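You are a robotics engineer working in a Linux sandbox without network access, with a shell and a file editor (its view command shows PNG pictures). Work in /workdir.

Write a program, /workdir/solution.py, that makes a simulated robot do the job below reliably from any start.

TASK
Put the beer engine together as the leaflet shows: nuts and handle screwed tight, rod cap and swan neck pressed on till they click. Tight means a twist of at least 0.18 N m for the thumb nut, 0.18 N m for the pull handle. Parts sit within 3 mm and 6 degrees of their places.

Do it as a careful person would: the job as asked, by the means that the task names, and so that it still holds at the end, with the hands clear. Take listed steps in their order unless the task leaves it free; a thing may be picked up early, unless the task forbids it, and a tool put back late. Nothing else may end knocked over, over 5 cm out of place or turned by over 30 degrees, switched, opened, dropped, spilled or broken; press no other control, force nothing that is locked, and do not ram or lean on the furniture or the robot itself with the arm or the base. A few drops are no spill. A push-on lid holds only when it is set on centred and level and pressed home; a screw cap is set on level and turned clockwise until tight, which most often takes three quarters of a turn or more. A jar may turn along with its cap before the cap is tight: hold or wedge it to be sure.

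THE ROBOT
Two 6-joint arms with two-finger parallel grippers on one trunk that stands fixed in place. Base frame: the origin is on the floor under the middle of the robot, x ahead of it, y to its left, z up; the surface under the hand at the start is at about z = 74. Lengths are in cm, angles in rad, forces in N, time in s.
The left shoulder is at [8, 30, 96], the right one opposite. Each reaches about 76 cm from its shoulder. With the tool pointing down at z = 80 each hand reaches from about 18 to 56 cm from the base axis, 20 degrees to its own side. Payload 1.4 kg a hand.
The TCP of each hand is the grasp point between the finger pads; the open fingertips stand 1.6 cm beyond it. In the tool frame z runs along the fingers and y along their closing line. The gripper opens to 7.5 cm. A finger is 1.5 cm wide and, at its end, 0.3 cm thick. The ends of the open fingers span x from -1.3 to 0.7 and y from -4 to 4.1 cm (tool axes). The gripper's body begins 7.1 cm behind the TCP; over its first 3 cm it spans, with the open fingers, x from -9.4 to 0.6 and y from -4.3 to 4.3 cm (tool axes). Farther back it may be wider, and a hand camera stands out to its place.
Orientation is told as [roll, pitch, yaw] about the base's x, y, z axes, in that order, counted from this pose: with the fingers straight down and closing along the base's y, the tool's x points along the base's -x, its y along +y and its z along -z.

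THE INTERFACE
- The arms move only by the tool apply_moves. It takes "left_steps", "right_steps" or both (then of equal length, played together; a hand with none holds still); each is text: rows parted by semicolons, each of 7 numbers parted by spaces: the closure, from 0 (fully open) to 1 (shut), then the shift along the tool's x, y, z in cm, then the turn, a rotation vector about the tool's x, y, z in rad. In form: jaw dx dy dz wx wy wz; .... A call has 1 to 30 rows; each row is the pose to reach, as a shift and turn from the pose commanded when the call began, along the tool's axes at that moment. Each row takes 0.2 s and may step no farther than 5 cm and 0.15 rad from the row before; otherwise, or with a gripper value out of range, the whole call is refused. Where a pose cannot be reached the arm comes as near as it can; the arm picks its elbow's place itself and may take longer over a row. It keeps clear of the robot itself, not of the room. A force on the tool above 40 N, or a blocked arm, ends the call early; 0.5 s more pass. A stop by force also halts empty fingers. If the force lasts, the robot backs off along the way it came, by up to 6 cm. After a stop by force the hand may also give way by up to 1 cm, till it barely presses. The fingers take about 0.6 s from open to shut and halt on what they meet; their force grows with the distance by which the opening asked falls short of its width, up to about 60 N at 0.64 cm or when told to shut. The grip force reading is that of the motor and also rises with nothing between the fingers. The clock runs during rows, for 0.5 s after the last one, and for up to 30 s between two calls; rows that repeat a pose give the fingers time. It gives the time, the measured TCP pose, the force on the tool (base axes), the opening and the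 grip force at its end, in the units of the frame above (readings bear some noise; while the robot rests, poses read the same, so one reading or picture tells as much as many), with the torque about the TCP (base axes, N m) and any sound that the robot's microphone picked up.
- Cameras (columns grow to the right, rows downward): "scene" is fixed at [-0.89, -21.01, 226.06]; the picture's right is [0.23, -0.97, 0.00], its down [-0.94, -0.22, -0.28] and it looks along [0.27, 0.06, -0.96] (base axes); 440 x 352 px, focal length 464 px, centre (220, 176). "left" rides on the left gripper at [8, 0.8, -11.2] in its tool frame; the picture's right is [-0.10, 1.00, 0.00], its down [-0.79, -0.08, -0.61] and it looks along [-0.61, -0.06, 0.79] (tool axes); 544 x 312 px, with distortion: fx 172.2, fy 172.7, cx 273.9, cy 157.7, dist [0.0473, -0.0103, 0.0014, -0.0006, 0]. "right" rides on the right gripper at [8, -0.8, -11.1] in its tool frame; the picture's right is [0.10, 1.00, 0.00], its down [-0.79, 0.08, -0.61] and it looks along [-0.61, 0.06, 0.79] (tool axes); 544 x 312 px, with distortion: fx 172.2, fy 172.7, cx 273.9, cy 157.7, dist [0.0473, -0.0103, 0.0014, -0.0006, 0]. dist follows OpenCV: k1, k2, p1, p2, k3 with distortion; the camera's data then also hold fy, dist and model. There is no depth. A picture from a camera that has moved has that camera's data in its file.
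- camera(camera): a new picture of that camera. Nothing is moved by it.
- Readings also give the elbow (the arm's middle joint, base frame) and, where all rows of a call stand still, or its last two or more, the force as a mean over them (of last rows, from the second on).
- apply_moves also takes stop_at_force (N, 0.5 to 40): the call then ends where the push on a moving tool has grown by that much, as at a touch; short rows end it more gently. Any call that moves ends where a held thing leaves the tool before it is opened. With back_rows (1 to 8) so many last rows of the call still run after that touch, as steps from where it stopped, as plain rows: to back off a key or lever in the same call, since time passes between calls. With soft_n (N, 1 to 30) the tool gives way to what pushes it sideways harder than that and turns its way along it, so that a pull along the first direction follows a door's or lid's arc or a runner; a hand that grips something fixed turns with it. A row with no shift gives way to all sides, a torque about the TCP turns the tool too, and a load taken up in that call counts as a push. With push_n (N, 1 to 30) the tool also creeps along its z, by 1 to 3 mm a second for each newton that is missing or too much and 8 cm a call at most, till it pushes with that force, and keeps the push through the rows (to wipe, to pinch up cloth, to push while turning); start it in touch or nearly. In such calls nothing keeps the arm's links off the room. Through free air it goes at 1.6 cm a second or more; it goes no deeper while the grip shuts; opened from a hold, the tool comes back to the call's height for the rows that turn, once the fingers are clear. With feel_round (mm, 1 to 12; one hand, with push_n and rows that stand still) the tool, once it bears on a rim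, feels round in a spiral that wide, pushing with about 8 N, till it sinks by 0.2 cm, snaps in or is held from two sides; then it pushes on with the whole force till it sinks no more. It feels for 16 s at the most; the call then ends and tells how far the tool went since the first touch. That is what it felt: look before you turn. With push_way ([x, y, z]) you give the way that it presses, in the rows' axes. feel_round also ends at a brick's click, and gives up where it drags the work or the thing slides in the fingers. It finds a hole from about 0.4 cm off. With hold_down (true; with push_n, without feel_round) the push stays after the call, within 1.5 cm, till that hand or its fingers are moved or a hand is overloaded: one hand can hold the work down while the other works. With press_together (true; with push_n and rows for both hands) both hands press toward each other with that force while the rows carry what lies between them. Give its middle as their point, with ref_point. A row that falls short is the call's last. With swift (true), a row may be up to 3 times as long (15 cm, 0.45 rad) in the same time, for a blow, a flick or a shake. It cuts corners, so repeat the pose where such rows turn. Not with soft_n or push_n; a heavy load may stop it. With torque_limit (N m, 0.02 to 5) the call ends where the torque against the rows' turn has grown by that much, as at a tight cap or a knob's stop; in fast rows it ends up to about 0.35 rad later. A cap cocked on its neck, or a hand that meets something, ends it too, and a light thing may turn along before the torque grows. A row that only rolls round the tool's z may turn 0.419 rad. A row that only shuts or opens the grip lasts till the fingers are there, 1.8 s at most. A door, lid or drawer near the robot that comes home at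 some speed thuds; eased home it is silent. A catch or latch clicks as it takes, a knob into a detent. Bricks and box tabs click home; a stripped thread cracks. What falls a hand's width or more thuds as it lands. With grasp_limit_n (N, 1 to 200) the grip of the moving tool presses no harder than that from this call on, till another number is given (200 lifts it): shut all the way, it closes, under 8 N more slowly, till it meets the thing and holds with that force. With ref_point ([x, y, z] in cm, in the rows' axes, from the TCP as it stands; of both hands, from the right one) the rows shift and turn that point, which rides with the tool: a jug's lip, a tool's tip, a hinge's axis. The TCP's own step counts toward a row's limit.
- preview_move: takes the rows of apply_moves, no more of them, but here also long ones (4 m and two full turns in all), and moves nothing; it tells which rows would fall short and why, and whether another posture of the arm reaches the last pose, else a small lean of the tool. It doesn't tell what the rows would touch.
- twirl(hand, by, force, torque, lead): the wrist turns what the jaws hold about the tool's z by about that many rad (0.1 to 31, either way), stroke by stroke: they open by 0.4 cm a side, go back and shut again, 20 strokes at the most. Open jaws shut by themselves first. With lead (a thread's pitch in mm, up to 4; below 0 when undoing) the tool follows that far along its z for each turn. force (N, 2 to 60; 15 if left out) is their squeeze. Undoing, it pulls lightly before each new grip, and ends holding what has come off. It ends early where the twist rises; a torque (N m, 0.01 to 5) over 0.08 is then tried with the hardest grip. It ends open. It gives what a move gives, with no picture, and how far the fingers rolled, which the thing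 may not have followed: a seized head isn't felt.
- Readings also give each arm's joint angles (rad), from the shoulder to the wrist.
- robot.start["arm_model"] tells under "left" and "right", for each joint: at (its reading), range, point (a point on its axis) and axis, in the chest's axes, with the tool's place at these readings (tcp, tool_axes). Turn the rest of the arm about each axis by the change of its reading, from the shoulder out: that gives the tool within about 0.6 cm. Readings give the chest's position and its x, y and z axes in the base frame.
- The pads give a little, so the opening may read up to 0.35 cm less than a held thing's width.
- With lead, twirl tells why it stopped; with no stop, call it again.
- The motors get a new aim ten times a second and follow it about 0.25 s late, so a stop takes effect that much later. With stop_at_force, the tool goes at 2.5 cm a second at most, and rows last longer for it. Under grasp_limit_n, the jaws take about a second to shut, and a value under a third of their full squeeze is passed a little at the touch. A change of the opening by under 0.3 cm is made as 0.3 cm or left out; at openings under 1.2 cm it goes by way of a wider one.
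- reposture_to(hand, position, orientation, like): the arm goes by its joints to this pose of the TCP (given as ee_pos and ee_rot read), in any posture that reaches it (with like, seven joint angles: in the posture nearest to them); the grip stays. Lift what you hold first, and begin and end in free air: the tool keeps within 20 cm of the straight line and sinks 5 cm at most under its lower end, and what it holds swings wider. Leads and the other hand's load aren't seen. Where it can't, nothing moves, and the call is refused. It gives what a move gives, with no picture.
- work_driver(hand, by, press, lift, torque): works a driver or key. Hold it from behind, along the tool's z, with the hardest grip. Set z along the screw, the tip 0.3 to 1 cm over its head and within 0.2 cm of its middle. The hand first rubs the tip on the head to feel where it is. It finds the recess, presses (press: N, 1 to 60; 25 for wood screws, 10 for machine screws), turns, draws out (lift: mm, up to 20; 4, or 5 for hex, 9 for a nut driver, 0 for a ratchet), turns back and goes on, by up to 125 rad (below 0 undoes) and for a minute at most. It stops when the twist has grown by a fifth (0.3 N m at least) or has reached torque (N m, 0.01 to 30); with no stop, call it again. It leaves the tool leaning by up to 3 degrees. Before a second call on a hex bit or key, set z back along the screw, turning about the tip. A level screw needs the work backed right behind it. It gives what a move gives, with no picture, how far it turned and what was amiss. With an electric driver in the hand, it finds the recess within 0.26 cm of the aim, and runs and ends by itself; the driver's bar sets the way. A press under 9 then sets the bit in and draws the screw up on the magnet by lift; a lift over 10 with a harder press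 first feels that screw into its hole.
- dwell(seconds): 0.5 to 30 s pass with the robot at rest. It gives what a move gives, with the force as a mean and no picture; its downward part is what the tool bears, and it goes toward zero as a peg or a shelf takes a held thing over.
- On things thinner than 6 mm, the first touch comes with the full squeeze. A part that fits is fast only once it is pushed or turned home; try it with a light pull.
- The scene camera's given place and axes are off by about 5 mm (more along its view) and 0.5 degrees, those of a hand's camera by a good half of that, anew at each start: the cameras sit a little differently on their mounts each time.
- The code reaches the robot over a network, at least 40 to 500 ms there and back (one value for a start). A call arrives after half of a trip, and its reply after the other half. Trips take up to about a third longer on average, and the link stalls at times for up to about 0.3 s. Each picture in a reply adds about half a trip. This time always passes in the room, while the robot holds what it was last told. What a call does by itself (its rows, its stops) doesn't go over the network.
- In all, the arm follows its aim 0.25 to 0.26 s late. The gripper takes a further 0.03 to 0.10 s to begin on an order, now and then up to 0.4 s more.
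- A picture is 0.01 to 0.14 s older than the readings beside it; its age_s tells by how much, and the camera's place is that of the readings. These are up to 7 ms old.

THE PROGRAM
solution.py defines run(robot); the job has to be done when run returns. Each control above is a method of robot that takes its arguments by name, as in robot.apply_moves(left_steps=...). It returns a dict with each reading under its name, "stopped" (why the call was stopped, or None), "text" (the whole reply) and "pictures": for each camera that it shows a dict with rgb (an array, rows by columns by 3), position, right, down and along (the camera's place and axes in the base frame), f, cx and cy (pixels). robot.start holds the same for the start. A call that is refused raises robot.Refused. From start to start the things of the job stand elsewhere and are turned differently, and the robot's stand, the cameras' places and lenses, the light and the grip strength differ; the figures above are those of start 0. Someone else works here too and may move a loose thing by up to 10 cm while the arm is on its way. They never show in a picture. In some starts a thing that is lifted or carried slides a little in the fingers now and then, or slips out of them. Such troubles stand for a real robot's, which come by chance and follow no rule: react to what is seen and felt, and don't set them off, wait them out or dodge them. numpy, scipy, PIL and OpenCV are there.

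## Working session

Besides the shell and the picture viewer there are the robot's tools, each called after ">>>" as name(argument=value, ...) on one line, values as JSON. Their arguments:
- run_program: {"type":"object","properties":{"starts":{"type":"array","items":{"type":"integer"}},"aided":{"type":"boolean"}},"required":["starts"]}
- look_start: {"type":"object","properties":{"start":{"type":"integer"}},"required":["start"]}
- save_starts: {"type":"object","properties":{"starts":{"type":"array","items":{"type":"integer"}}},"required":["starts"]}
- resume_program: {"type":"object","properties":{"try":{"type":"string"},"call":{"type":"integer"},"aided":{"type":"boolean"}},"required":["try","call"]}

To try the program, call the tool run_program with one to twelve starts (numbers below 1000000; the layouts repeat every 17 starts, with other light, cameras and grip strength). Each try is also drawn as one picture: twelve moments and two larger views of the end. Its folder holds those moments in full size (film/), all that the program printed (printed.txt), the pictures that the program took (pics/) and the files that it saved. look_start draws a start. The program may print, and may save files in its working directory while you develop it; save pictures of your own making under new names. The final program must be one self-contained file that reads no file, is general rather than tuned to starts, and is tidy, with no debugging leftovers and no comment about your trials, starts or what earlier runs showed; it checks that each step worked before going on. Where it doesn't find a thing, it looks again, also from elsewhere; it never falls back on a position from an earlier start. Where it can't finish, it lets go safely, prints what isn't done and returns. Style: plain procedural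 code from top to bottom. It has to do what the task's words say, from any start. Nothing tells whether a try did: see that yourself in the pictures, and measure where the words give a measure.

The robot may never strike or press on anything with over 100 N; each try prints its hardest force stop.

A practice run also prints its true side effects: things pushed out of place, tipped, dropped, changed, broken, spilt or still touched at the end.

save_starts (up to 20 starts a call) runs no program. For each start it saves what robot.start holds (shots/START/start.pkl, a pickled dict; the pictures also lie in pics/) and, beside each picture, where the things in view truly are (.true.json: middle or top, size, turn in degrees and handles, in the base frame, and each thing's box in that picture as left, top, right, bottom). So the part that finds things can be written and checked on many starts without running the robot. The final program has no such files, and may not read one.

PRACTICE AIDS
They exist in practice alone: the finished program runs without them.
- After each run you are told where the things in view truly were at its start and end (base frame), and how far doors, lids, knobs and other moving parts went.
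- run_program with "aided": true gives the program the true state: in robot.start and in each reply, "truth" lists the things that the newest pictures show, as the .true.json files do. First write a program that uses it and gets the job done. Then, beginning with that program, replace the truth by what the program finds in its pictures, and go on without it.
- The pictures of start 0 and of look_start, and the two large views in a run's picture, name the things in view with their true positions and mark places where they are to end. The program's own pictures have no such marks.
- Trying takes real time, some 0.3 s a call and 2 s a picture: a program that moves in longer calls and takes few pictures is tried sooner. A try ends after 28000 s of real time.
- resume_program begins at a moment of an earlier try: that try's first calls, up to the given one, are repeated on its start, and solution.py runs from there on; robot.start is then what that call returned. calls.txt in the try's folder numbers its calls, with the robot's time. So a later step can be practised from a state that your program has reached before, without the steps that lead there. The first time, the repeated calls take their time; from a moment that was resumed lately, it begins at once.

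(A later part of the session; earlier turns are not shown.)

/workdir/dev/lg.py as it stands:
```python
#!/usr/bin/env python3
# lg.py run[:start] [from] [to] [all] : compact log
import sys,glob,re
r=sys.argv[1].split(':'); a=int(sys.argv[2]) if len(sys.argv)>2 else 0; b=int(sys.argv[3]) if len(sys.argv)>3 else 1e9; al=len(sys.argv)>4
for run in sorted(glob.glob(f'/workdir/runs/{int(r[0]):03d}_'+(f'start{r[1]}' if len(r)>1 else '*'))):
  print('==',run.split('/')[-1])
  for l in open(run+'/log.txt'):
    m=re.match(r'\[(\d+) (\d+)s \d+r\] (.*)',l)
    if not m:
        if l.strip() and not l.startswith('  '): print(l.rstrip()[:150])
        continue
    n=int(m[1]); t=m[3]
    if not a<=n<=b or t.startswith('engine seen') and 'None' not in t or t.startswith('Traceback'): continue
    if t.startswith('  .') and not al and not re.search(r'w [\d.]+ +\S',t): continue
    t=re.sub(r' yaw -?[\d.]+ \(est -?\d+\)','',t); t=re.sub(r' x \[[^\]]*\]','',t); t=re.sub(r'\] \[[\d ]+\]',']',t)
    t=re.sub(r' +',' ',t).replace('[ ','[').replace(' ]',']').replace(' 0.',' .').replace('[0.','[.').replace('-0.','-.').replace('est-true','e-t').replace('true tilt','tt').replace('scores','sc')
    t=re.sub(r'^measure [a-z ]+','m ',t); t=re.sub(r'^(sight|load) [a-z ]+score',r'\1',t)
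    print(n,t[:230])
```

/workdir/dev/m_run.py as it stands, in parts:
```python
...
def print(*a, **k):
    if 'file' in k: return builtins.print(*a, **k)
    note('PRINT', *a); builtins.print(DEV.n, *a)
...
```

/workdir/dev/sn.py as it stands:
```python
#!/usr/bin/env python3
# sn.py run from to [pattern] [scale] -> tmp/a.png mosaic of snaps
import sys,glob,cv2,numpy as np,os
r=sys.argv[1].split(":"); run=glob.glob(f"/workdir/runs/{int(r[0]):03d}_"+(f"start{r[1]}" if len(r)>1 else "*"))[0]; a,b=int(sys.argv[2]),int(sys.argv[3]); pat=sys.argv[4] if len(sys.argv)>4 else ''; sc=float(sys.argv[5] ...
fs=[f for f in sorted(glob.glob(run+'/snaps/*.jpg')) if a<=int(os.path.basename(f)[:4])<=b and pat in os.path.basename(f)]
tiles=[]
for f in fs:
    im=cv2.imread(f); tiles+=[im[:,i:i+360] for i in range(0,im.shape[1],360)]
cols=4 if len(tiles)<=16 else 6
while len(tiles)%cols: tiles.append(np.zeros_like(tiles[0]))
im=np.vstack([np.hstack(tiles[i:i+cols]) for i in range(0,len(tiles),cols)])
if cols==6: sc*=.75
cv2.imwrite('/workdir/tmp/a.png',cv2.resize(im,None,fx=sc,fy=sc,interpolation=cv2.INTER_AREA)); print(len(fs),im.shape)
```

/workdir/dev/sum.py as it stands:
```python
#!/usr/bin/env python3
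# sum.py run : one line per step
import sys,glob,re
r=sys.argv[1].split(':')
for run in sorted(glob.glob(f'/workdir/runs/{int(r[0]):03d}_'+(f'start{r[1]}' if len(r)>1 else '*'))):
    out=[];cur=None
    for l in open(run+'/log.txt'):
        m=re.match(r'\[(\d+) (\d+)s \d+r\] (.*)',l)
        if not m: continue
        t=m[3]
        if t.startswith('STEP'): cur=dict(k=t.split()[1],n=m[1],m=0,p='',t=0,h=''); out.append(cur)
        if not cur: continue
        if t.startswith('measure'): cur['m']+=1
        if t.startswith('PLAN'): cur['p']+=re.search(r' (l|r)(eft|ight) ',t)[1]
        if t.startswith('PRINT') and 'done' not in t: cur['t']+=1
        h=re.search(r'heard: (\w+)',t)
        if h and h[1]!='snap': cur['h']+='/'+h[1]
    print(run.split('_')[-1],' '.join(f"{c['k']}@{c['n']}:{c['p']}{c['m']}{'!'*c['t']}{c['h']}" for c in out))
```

```bash
cd /workdir; for d in runs/038_*; do echo $d $(stat -c %y $d/ck/0048_survey.pkl | cut -c9-19) $(stat -c %y $d/log.txt | cut -c9-19) $(grep -o '^\[[0-9]* [0-9]*s [0-9]*r\]' $d/log.txt | tail -1); done; python3 dev/sum.py 38; du -sh runs; df -h . | tail -1; python3 - <<'E'
import re,collections
for s in (1,5):
    last=0;ln=0;lt=0;c=collections.Counter();n=collections.Counter();sim=0
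    for l in open(f'/workdir/runs/038_start{s}/log.txt'):
        m=re.match(r'\[(\d+) (\d+)s (\d+)r\] +(\S+)',l)
        if not m: continue
        c[m[4]]+=int(m[3])-last; n[m[4]]+=1; last=int(m[3])
    print({k:(c[k],n[k]) for k in c})
E
```

```text
runs/038_start0 03 16:51:47 03 16:54:18 [119 197s 230r]
runs/038_start1 03 16:51:23 03 17:44:48 [1282 2072s 3281r]
runs/038_start13 03 16:51:41 03 16:53:52 [117 171s 205r]
runs/038_start15 03 16:51:35 03 16:58:46 [297 439s 499r]
runs/038_start16 03 16:51:26 03 16:54:01 [120 196s 233r]
runs/038_start3 03 16:51:30 03 17:46:54 [1320 2182s 3407r]
runs/038_start5 03 16:51:48 03 17:52:42 [1202 2002s 3735r]
runs/038_start6 03 16:52:06 03 16:54:27 [121 183s 221r]
runs/038_start8 03 16:51:19 03 16:53:57 [137 190s 230r]
start0 0@62:r3!
start1 0@61:l4 1@92:l4 2@126:l4 3@157:l6 4@205:l8 5@259:l5 6@331:l4 7@506:l9 8@561:rl6 9@622:l4 10@659:r5 11@699:l4 12@729:llrl25!!!!!!/pop/pop 13@979:rl9 14@1050:rl25!!
start13 0@61:l3!
start15 0@61:rrrrrrrrr0!!!!!!!!!!
start16 0@61:r4!
start3 0@61:l3 1@90:l5 2@126:ll5! 3@193:l6 4@239:r9 5@295:l6 6@379:l5 7@656:l10 8@724:rrr56!!! 9@1074:l4 10@1109:r5 11@1154:l13! 12@1232:l6 13@1281:r0!
start5 0@61:r4 1@93:l4 2@128:l4 3@158:l6 4@210:r10 5@269:r9 6@371:r6 7@701:r22 8@812:rr6 9@869:r4 10@907:r6 11@951:l5 12@986:l9 13@1043:rr7 14@1103:r6
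start6 0@62:l4!
start8 0@61:rl4!
1.6G	runs
/dev/vda        252G  3.1G   79G   4% /
{'.': (2820, 814), 'engine': (70, 144), 'calibrated': (1, 1), 'STEP': (0, 15), 'PLAN': (40, 21), 'sight': (40, 63), 'load': (43, 48), 'INHAND': (5, 21), 'measure': (204, 122), 'SEATED': (0, 19), 'CHECK': (54, 29), 'PRINT': (0, 9), 'TRUE': (4, 2)}
{'.': (3359, 810), 'engine': (42, 84), 'calibrated': (0, 1), 'STEP': (2, 15), 'PLAN': (26, 17), 'sight': (35, 51), 'load': (24, 32), 'INHAND': (2, 15), 'measure': (190, 108), 'SEATED': (2, 15), 'CHECK': (53, 31), 'PRINT': (0, 1)}
```

```bash
cd /workdir; cat > dev/tilt.py <<'E'
import re,glob,sys,numpy as np
for run in sorted(glob.glob(f'/workdir/runs/{sys.argv[1]}*')):
    cur=None;o=[]
    for l in open(run+'/log.txt'):
        m=re.search(r'measure ([a-z ]+) \[.*?\] z\[ *(\S+) +(\S+) *\].*true tilt (\d+)',l)
        if m:
            if m[1]!=cur: cur=m[1]; o.append([cur.split()[-1]])
            o[-1].append(f'{np.hypot(float(m[2]),float(m[3])):.0f}/{m[4]}')
        m=re.search(r'SEATED [a-z ]+ (\S+)',l)
        if m: o[-1].append(f'S{m[1]}')
    if len(o)>3: print(run[-10:],' | '.join(' '.join(x[:16]+[y for y in x[16:] if y[0]=='S']) for x in o if x[0] not in('ring','pin')))
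E
python3 dev/tilt.py 038; python3 dev/lg.py 38:1 729 880 | grep -v "^[0-9]* \. .*far: [0-9]* *$" | cut -c1-165 | head -40
```

```text
038_start1 poppet 1/1 0/1 0/0 2/0 S-0.08 | cylinder 0/1 1/1 0/0 0/0 S0.21 | piston 1/1 0/1 0/0 0/0 0/0 1/0 S0.11 | head 1/1 2/1 0/1 0/2 0/2 0/2 0/1 1/1 S0.05 | nut 0/0 0/1 1/1 0/0 S0.64 1/0 0/0 0/1 1/0 S0.69 1/0 | bush 0/1 0/1 0/1 0/1 0/2 0/2 0/1 1/2 1/1 S0.11 | arm 2/1 1/3 1/3 1/3 0/2 1/1 S0.14 | cap 0/0 0/0 0/1 S0.62 1/0 | catcher 1/0 0/1 0/1 0/1 S0.03 | neck 1/2 1/1 0/1 1/0 S0.79 3/1 0/1 0/1 0/1 0/1 1/1 S-0.07 4/4 1/1 0/1 S-0.06 S0.53 S-0.06 | clip 2/0 1/2 0/2 1/2 1/3 0/2 0/2 1/2 0/2 S0.15 | handle 2/2 1/1 0/1 0/1 1/2 1/1 0/1 1/1 0/0 0/1 2/2 2/3 2/2 1/1 1/1 S1.0
038_start3 poppet 1/1 0/1 1/2 1/2 1/0 S0.11 | cylinder 1/1 1/1 0/1 0/0 1/0 S0.06 | piston 1/1 0/1 1/1 0/1 0/0 1/0 S0.05 | head 1/1 1/1 0/0 0/1 0/0 0/1 0/1 0/1 1/1 S0.05 | nut 5/0 0/5 1/5 1/5 1/7 S0.82 1/7 1/0 0/1 1/1 1/0 S0.66 0/0 | bush 0/0 0/0 0/0 0/0 1/0 0/0 0/0 0/0 0/1 0/1 S0.22 | arm 7/1 1/5 1/6 1/6 1/7 1/7 1/7 0/6 1/7 0/6 0/7 0/6 0/7 0/7 1/8 S0.24 | cap 2/1 0/2 0/3 S0.54 1/1 | catcher 10/10 10/10 10/10 12/11 14/13 15/14 15/15 15/15 15/14 15/14 15/15 16/15 14/15 S-0.02 | neck 1/2 0/2 0/2 0/2 0/1 S0.12 1/0
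038_start5 poppet 1/0 0/1 0/0 0/0 S-0.06 | cylinder 1/1 0/2 0/2 0/2 S0.19 | piston 1/1 1/1 0/1 0/1 1/1 2/3 S0.17 | head 2/1 1/1 1/1 1/1 1/1 0/0 0/1 0/1 1/1 0/0 S0.09 | nut 2/0 0/2 0/2 0/2 1/1 0/1 0/2 0/1 S0.8 1/0 1/0 0/1 0/2 0/1 2/1 S0.82 | bush 1/1 1/2 0/1 0/0 0/0 0/0 0/0 0/0 0/1 0/0 1/0 0/1 0/1 1/0 0/1 S0.17 | arm 1/3 1/3 0/3 0/3 0/2 0/2 S0.18 | cap 1/0 0/1 0/1 S0.49 0/1 | catcher 9/10 9/11 10/12 10/12 10/12 S0.12 | neck 2/3 3/6 1/3 0/3 4/2 0/2 1/1 1/2 S0.09 2/0 | clip 5/2 3/1 3/1 3/0 3/1 4/1 4/1 S0.02 | handle 0/2 0/1 0/1 1/2 0/1 S0.7 0/1
== 038_start1
729 CHECK drip catcher [-11.33 -.05 2.1] z[-.5 .7] yaw0.6 sc [.64 .43] e-t [.04 .44 -.12] tt 0 z [76.2, 78.2]
729 STEP 12 swan neck
729 PLAN swan neck left score 1.09 final True width .88 tilt 60 az -0 G [-. -1.05 8.99]
731 sight .48 [214] stand [-.2 -.65 .02] e-t [.08 .28 .] tt 3 z [74.2, 91.1]
733 sight .47 [201] stand [-.12 -.65 -.03] e-t [.05 .28 .] tt 3 z [74.2, 91.1]
735 sight .26 [196] stand [-.05 -.59 -.08] e-t [.02 .25 .] tt 3 z [74.2, 91.1]
739 load .41 [169] e-t [-.05 .28 .1] tt 3 z [78.1, 95.0]
742 load .36 [168] e-t [.31 .36 .13] tt 2 z [87.4, 104.1]
744 INHAND swan neck [-.19 -.03 .09] [.7 -.1 .4]
744 m [-4.83 -.54 13.41] z[.5 .9] yaw-.7 sc [.46 .35 .34 .42 .41 .55] e-t [.02 .46 -.02] tt 2 z [87.4, 104.1] | sup [.03 -. 9.77] z[-.1 -.] yaw-.1
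747 m [-4.62 -.25 12.35] z[. 1.] yaw0.2 sc [.45 .34 .39 .43 .41 .52] e-t [.08 .51 -.1] tt 1 z [86.4, 103.0] | sup [.02 . 9.79] z[-.2 -.1] yaw-.2
750 m [-4.58 -.02 12.63] z[-. .2] yaw0.2 sc [.46 .34 .38 .43 .3 .54] e-t [.1 .48 -.12] tt 1 z [86.7, 103.3] | sup [.02 .02 9.79] z[-.3 -.2] yaw-.3
755 m [-4.57 .26 11.55] z[-.3 -1.2] yaw0.1 sc [.43 .37 .4 .43 .18 .52] e-t [.17 .52 -.12] tt 0 z [85.6, 102.2] | sup [.03 .01 9.78] z[-.3 -.2] yaw-.1
755 SEATED swan neck .79 [-4.57 .26 11.55] z[-.3 -1.2] yaw0.1
764  . l 2 at [-4.59 -1.36 19.64] F [-1 1 3] w .9 stopped in row 2 (left hand): the arm was blocked; the commanded pose is now the measured one stops so far: 1 stopp
764 PRINT swan neck: the left arm stopped in row 2 (left hand): the arm was blocked; the commanded pose is now the measured one
765  . l 3 at [-4.69 -1.95 21.25] F [0 1 0] w .9 stops so far: 1
766 load .33 [167] e-t [-.01 .37 -.12] tt 1 z [86.3, 102.9]
767  . l 1 at [-4.47 -1.78 22.22] F [3 -1 0] w .9 stops so far: 1
768  . r 1 at [11.58 -4.73 17.] F [-4 -3 -1] w 7.5 stops so far: 1
769 load .33 [166] e-t [.31 .32 .19] tt 1 z [87.0, 103.6]
771 INHAND swan neck [-.33 -.03 .34] [1.3 -.1 .5]
771 m [-4.62 -.97 13.] z[-.1 2.7] yaw-.4 sc [.44 .33 .39 .43 .37 .54] e-t [.13 .43 -.07] tt 1 z [87.0, 103.6] | sup [.02 .02 9.79] z[-.4 -.2] yaw-.1
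772  . l 5 at [-4.56 -1.74 21.15] F [0 1 0] w .9 stops so far: 1
774 m [-4.59 -.28 12.26] z[.2 .3] yaw-.1 sc [.44 .34 .41 .43 .28 .52] e-t [.26 .47 -.08] tt 1 z [86.3, 103.0] | sup [.03 .03 9.79] z[-.4 -.2] yaw-.0
775  . l 6 at [-4.58 -1.62 21.51] F [0 1 0] w .9 stops so far: 1
777 m [-4.59 -.21 12.5] z[.3 .2] yaw-.0 sc [.43 .33 .38 .43 .23 .51] e-t [.22 .46 -.14] tt 1 z [86.6, 103.3] | sup [.04 .03 9.79] z[-.5 -.2] yaw-.2
778  . l 5 at [-4.62 -1.52 21.47] F [2 -1 1] w .9 stops so far: 1
780 m [-4.67 -.04 12.43] z[.1 .1] yaw-.0 sc [.45 .33 .38 .43 .22 .52] e-t [.26 .45 -.11] tt 1 z [86.5, 103.2] | sup [.04 .03 9.78] z[-.5 -.3] yaw-.2
781  . l 5 at [-4.54 -1.39 20.83] F [1 -1 0] w .9 stops so far: 1
782  . l 1 at [-4.53 -1.45 20.73] F [1 0 0] w .9 stops so far: 1
784 m [-4.57 .11 11.79] z[-.1 -.1] yaw-.2 sc [.43 .32 .42 .43 .25 .52] e-t [.2 .49 -.06] tt 1 z [85.8, 102.5] | sup [.04 .03 9.77] z[-.6 -.3] yaw-.1
785  . l 5 at [-4.46 -1.46 20.13] F [0 0 1] w .9 stops so far: 1
786  . l 4 at [-4.49 -1.42 19.68] F [-1 -1 4] w .9 stops so far: 1
787  . l 1 at [-4.58 -1.39 19.71] F [-1 0 4] w .9 stops so far: 1
788  . l 1 at [-4.49 -1.38 19.59] F [-3 0 9] w .9 stops so far: 1
789  . l 1 at [-4.58 -1.4 19.56] F [0 0 8] w .9 stops so far: 1
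791 m [-4.54 .33 10.69] z[-.3 -1.] yaw0.2 sc [.43 .33 .46 .42 .22 .53] e-t [.26 .49 -.28] tt 1 z [84.8, 101.5] | sup [.04 .04 9.78] z[-.7 -.2] yaw0.1
791 SEATED swan neck -.07 [-4.54 .33 10.69] z[-.3 -1.] yaw0.2
```

```bash
cd /workdir; python3 dev/lg.py 38:1 792 803 all | cut -c1-125; python3 dev/lg.py 38:1 804 980 | grep -E "PLAN|PRINT|heard|SEATED|CHECK" | cut -c1-140; for s in 3 5; do n=$(grep "SEATED swan" runs/038_start$s/log.txt | sed 's/\[\([0-9]*\) .*/\1/'); grep "PLAN swan" runs/038_start$s/log.txt; python3 dev/lg.py 38:$s $n $((n+14)) all | cut -c1-100 | sed 's/stops so far: .//'; done
```

```text
== 038_start1
792  . l 2 at [-4.51 -1.51 19.52] F [-1 1 6] w .9 stops so far: 1
793  . l 2 at [-4.48 -1.63 19.33] F [2 0 9] w .9 stops so far: 1
794  . l 2 at [-4.49 -1.7 19.25] F [4 -1 9] w .9 stops so far: 1
795  . l 2 at [-4.52 -1.78 19.13] F [6 -1 11] w .9 stops so far: 1
796  . l 2 at [-4.58 -1.93 18.89] F [5 -1 11] w .9 stops so far: 1
797  . l 2 at [-4.58 -1.98 18.83] F [6 -1 15] w .9 stops so far: 1
798  . l 2 at [-4.66 -2.25 18.39] F [5 -1 15] w .9 stops so far: 1
799  . l 2 at [-4.61 -1.28 19.56] F [-1 0 5] w .9 stopped in row 2 (left hand): the arm was blocked; the commanded pose is no
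799 PRINT swan neck: the left arm stopped in row 2 (left hand): the arm was blocked; the commanded pose is now the measured o
800  . l 3 at [-4.53 -1.7 21.15] F [1 0 -2] w .9 heard: pop stops so far: 2
801 load .30 [166] e-t [.02 .36 -.28] tt 2 z [86.1, 102.8]
802  . r 15 at [55.96 -28.34 31.81] F [1 0 1] w 7.5 stops so far: 2
803  . l 20 at [-6.93 -19.59 4.32] F [-1 0 0] w .9 stops so far: 2
808 PLAN swan neck left score .76 final True width .88 tilt 90 az -0 G [-. -1.15 10.9]
835 SEATED swan neck -.06 [-4.6 .04 10.7] z[.1 -.4] yaw-.4
841  . l 2 at [-4.61 -1.36 21.53] F [4 -1 2] w .9 stopped in row 2 (left hand): the arm was blocked; the commanded pose is now the measured 
841 PRINT swan neck: the left arm stopped in row 2 (left hand): the arm was blocked; the commanded pose is now the measured one
844 PRINT swan neck: the left arm stopped in row 4 (left hand): the held thing left the tool; the commanded pose is now the measured one
872 PLAN swan neck right score 1.10 final True width .88 tilt 80 az 45 G [.51 -.51 8.42]
898 SEATED swan neck .53 [-4.53 -.01 11.29] z[.3 -.1] yaw-.6
904 PRINT swan neck: the right arm stopped in row 2 (right hand): the arm was blocked; the commanded pose is now the measured one
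907 PRINT swan neck: the right arm stopped in row 2 (right hand): the held thing left the tool; the commanded pose is now the measured one
935 PLAN swan neck left score 1.08 final True width .88 tilt 55 az 30 G [.5 -.87 9.08]
944  . l 3 at [-3.81 -.84 22.03] F [0 0 -4] w .9 heard: pop stops so far: 4
966 SEATED swan neck -.06 [-4.72 .28 10.7] z[.6 -1.3] yaw-.0
971  . l 2 at [-4.09 -1.17 18.92] F [-2 1 19] w .9 heard: snap stops so far: 4
979 CHECK swan neck [-4.59 .03 10.74] z[-.4 -.5] yaw-.3 sc [.41 .25] e-t [.06 .42 -.03] tt 0 z [84.8, 101.3]
979 PLAN pump clip right score .55 final False width .34 tilt 10 az -40 G [1.88 -3.02 5.35]
[1232 2053s 3205r] PLAN swan neck left score 1.10 final True width 0.88 tilt 60 az -0 G [-0.   -1.05  8.99]
== 038_start3
1267 m [-4.61 -.03 10.88] z[-. .5] yaw0.1 sc [.37 .36 .43 .36 .27 .52] e-t [.2 .37 -.08] tt 1 z [84.
1267 SEATED swan neck .12 [-4.61 -.03 10.88] z[-. .5] yaw0.1
1268  . l 2 at [-4.6 -1.12 19.42] F [2 -1 8] w .9 
1269  . l 2 at [-4.63 -1.21 19.2] F [-1 0 10] w .9 
1270  . l 2 at [-4.58 -1.32 19.06] F [0 1 14] w .9 
1271  . l 2 at [-4.71 -1.29 18.91] F [-3 1 17] w .9 
1272  . l 2 at [-4.66 -1.53 18.57] F [0 -1 19] w .9 
1273  . l 2 at [-4.79 -1.68 18.26] F [-2 0 19] w .9 heard: snap
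1274  . l 3 at [-4.72 -1.03 19.26] F [-24 6 12] w .9 
1276 m [-4.59 .17 10.76] z[-.3 -1.1] yaw0.7 sc [.36 .31 .4 .35 .24 .51] e-t [.32 .39 -.11] tt 0 z [8
1277  . l 1 at [-4.68 -1.09 19.59] F [-4 1 1] w .9 
1278  . l 1 at [-4.66 -1.11 19.59] F [-1 0 -1] w 1.69 
1279  . l 4 at [-4.6 -3.87 21.67] F [3 -2 0] w 1.69 
1281 CHECK swan neck [-4.63 . 10.72] z[-.4 -.4] yaw-.1 sc [.39 .34] e-t [.31 .45 -.06] tt 0 z [84.8,
1281 STEP 13 pump clip
1281 PLAN pump clip right score .33 final True width 6.86 tilt 65 az -0 G [-. -4.1 4.85]
SystemError: stub cannot
[986 1644s 2987r] PLAN swan neck left score 1.10 final True width 0.88 tilt 65 az -0 G [-0.   -1.08 11.4 ]
== 038_start5
1032 m [-4.48 -.24 10.85] z[.2 1.] yaw-.2 sc [.43 .39 .56 .43 .29 .52] e-t [.16 .47 -.09] tt 2 z [84
1032 SEATED swan neck .09 [-4.48 -.24 10.85] z[.2 1.] yaw-.2
1033  . l 2 at [-4.71 -1.4 21.5] F [1 -2 8] w .92 
1034  . l 2 at [-4.67 -1.46 21.21] F [-4 1 11] w .92 
1035  . l 2 at [-4.49 -1.36 21.09] F [8 -2 10] w .9 heard: snap
1036  . l 2 at [-4.56 -1. 21.67] F [-9 5 0] w .89 
1038 m [-4.46 . 10.69] z[-.3 1.9] yaw0.2 sc [.41 .42 .53 .42 .24 .51] e-t [.31 .51 -.07] tt 0 z [84.
1039  . l 1 at [-4.39 -1.15 21.84] F [8 -4 -2] w .89 
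1040  . l 1 at [-4.27 -1.16 22.07] F [2 -2 0] w 1.69 
1041  . l 4 at [-4.16 -4.1 23.84] F [2 -2 0] w 1.69 
1043 CHECK swan neck [-4.5 -.21 10.67] z[-.1 1.6] yaw-1.2 sc [.5 .21] e-t [.13 .43 -.09] tt 0 z [84.
1043 STEP 13 pump clip
1043 PLAN pump clip right score .39 final False width .34 tilt 50 az 80 G [-1.54 -3.02 5.]
1044  . r 11 at [45.1 -.32 14.26] F [0 0 0] w 1.77 
1045 sight .59 [99] stand [-.17 .14 .1] e-t [.07 -.06 .] tt 0 z [74.0, 82.4]
1046  . r 3 at [45.1 -.34 7.27] F [-1 0 2] w 1.77 
```

```bash
cd /workdir; for s in 5 3; do grep -E "(sight|load|measure|CHECK) swan" runs/038_start$s/log.txt | sed -E 's/\[([0-9]+) [^]]*\] ([a-zA-Z]+) .*true tilt ([0-9]+) yaw ([-0-9.]+) \(est ([-0-9]+)\).*/\1 \2 t\3 \4 \5/' | tr '\n' '|'; echo; done; python3 dev/lg.py 38:5 715 810 | grep -E "^[0-9]+ m " | sed -E 's/ yaw[-0-9.]+//g; s/ sc \[[^]]*\]//' | cut -c1-130; python3 dev/sn.py 38:5 1000 1043 swan 0.8
```

```text
988 sight t3 -110.0 -111|990 sight t3 -110.0 -110|992 sight t3 -110.0 -110|997 load t1 -113.0 -110|1001 load t3 -95.0 -89|1003 measure t3 -95.0 -89|1006 measure t6 -95.0 -89|1009 measure t3 -95.0 -90|1012 measure t3 -95.0 -90|1017 measure t2 -96.0 -90|1020 measure t2 -96.0 -90|1025 measure t1 -96.0 -90|1032 measure t2 -96.0 -90|1038 measure t0 -95.0 -90|1043 CHECK t0 -95.0 -91|
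1234 sight t3 -90.0 -92|1236 sight t3 -90.0 -92|1238 sight t3 -90.0 -92|1242 load t2 -90.0 -92|1246 load t2 -88.0 -90|1248 measure t2 -88.0 -90|1251 measure t2 -88.0 -90|1254 measure t2 -88.0 -90|1260 measure t2 -88.0 -90|1267 measure t1 -88.0 -90|1276 measure t0 -88.0 -89|1281 CHECK t0 -88.0 -90|
717 m [-.13 .23 17.15] z[.4 -.8] e-t [.48 .42 .04] tt 1 z [91.1, 93.4] | sup [.03 .05 3.87] z[.1 .1]
720 m [. -.05 15.94] z[-.5 1.1] e-t [.34 .4 .03] tt 2 z [89.9, 92.2] | sup [.01 .07 3.9] z[.3 .2]
723 m [.14 -.08 16.05] z[-.1 .4] e-t [.39 .46 .04] tt 1 z [90.0, 92.3] | sup [. .08 3.91] z[.4 .2]
726 m [.09 .07 16.19] z[-. -.2] e-t [.33 .41 -.02] tt 0 z [90.2, 92.4] | sup [-.02 .06 3.92] z[.5 .3]
730 m [.16 .09 15.17] z[-.2 .1] e-t [.26 .44 -.04] tt 0 z [89.1, 91.4] | sup [-.02 .06 3.94] z[.5 .4]
736 m [.24 .14 13.96] z[-.2 .3] e-t [.31 .36 .06] tt 0 z [87.9, 90.1] | sup [-.03 .03 3.94] z[.5 .4]
739 m [.13 .34 13.83] z[.2 -.2] e-t [.3 .36 .02] tt 0 z [87.8, 90.0] | sup [-.04 .02 3.96] z[.5 .5]
742 m [.2 .12 13.58] z[.2 .2] e-t [.29 .39 -.03] tt 0 z [87.6, 89.8] | sup [-.03 .04 3.95] z[.5 .5]
747 m [.08 .06 12.82] z[-.3 .3] e-t [.33 .43 .01] tt 1 z [86.8, 89.0] | sup [-.04 .03 3.95] z[.6 .5]
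752 m [.08 .11 11.67] z[-.1 -.3] e-t [.37 .42 -.03] tt 0 z [85.7, 87.9] | sup [-.03 .03 3.94] z[.6 .6]
760 m [-.04 .34 11.38] z[.3 -.9] e-t [.39 .43 -.03] tt 0 z [85.4, 87.6] | sup [-.05 .08 3.95] z[.6 .5]
763 m [-.04 .32 11.9] z[. -.3] e-t [.37 .44 -.01] tt 1 z [85.9, 88.1] | sup [-.05 .08 3.95] z[.6 .6]
766 m [-.04 .29 11.58] z[-. .] e-t [.35 .44 -.03] tt 1 z [85.6, 87.8] | sup [-.06 .07 3.95] z[.5 .6]
772 m [-.07 .39 11.37] z[.6 -.6] e-t [.44 .46 -.03] tt 0 z [85.4, 87.6] | sup [-.06 .08 3.94] z[.6 .6]
775 m [-.01 .29 11.67] z[.1 .3] e-t [.35 .4 -.03] tt 1 z [85.7, 87.9] | sup [-.06 .07 3.94] z[.5 .6]
781 m [-.06 .38 11.39] z[.4 -.5] e-t [.44 .46 -.02] tt 0 z [85.4, 87.6] | sup [-.06 .08 3.95] z[.5 .6]
784 m [.01 .21 11.66] z[-.1 .6] e-t [.39 .39 -.05] tt 1 z [85.6, 87.9] | sup [-.05 .06 3.94] z[.4 .7]
791 m [-.05 .38 11.37] z[.3 -.1] e-t [.45 .45 -.03] tt 0 z [85.4, 87.6] | sup [-.05 .06 3.96] z[.5 .7]
794 m [.02 .22 11.7] z[. .5] e-t [.39 .38 -.01] tt 0 z [85.7, 87.9] | sup [-.04 .05 3.95] z[.5 .7]
800 m [-.02 .33 11.35] z[.2 -.1] e-t [.39 .42 -.06] tt 0 z [85.4, 87.6] | sup [-.04 .06 3.94] z[.5 .8]
803 m [.1 .08 11.68] z[-.2 .5] e-t [.35 .41 -.02] tt 0 z [85.7, 87.9] | sup [-.02 .04 3.92] z[.5 .8]
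807 m [.08 .05 10.49] z[.1 -.4] e-t [.41 .42 -.01] tt 0 z [84.5, 86.7] | sup [-.03 .01 3.93] z[.3 .7]
11 (1440, 2160, 3)
```

View /workdir/tmp/a.png

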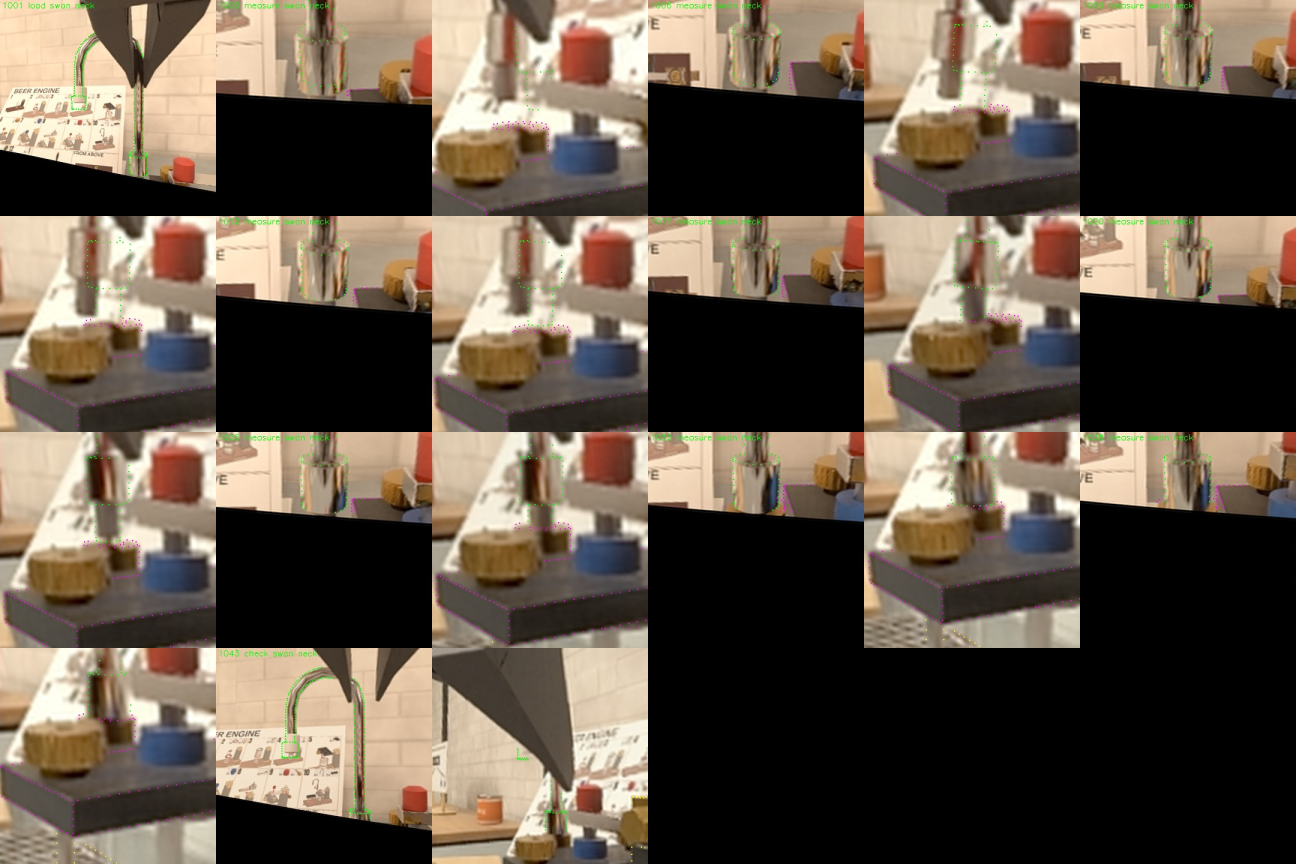

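```bash
cd /workdir && ls && wc -l src/*.py && free -m
```

```text
dev
pics
runs
shots
solution.py
src
start0
tmp
    87 src/00_head.py
   159 src/10_shapes.py
    36 src/20_arm.py
   170 src/30_vision.py
   166 src/40_models.py
   113 src/50_hand.py
   165 src/60_robot.py
   341 src/70_plan.py
   152 src/72_find.py
    83 src/75_calibrate.py
   157 src/78_survey.py
   170 src/80_handle.py
   131 src/85_seat.py
   170 src/86_finish.py
    39 src/88_steps.py
    90 src/90_main.py
  2229 total
               total        used        free      shared  buff/cache   available
Mem:            3987         345        3593          13         271        3641
Swap:              0           0           0
```

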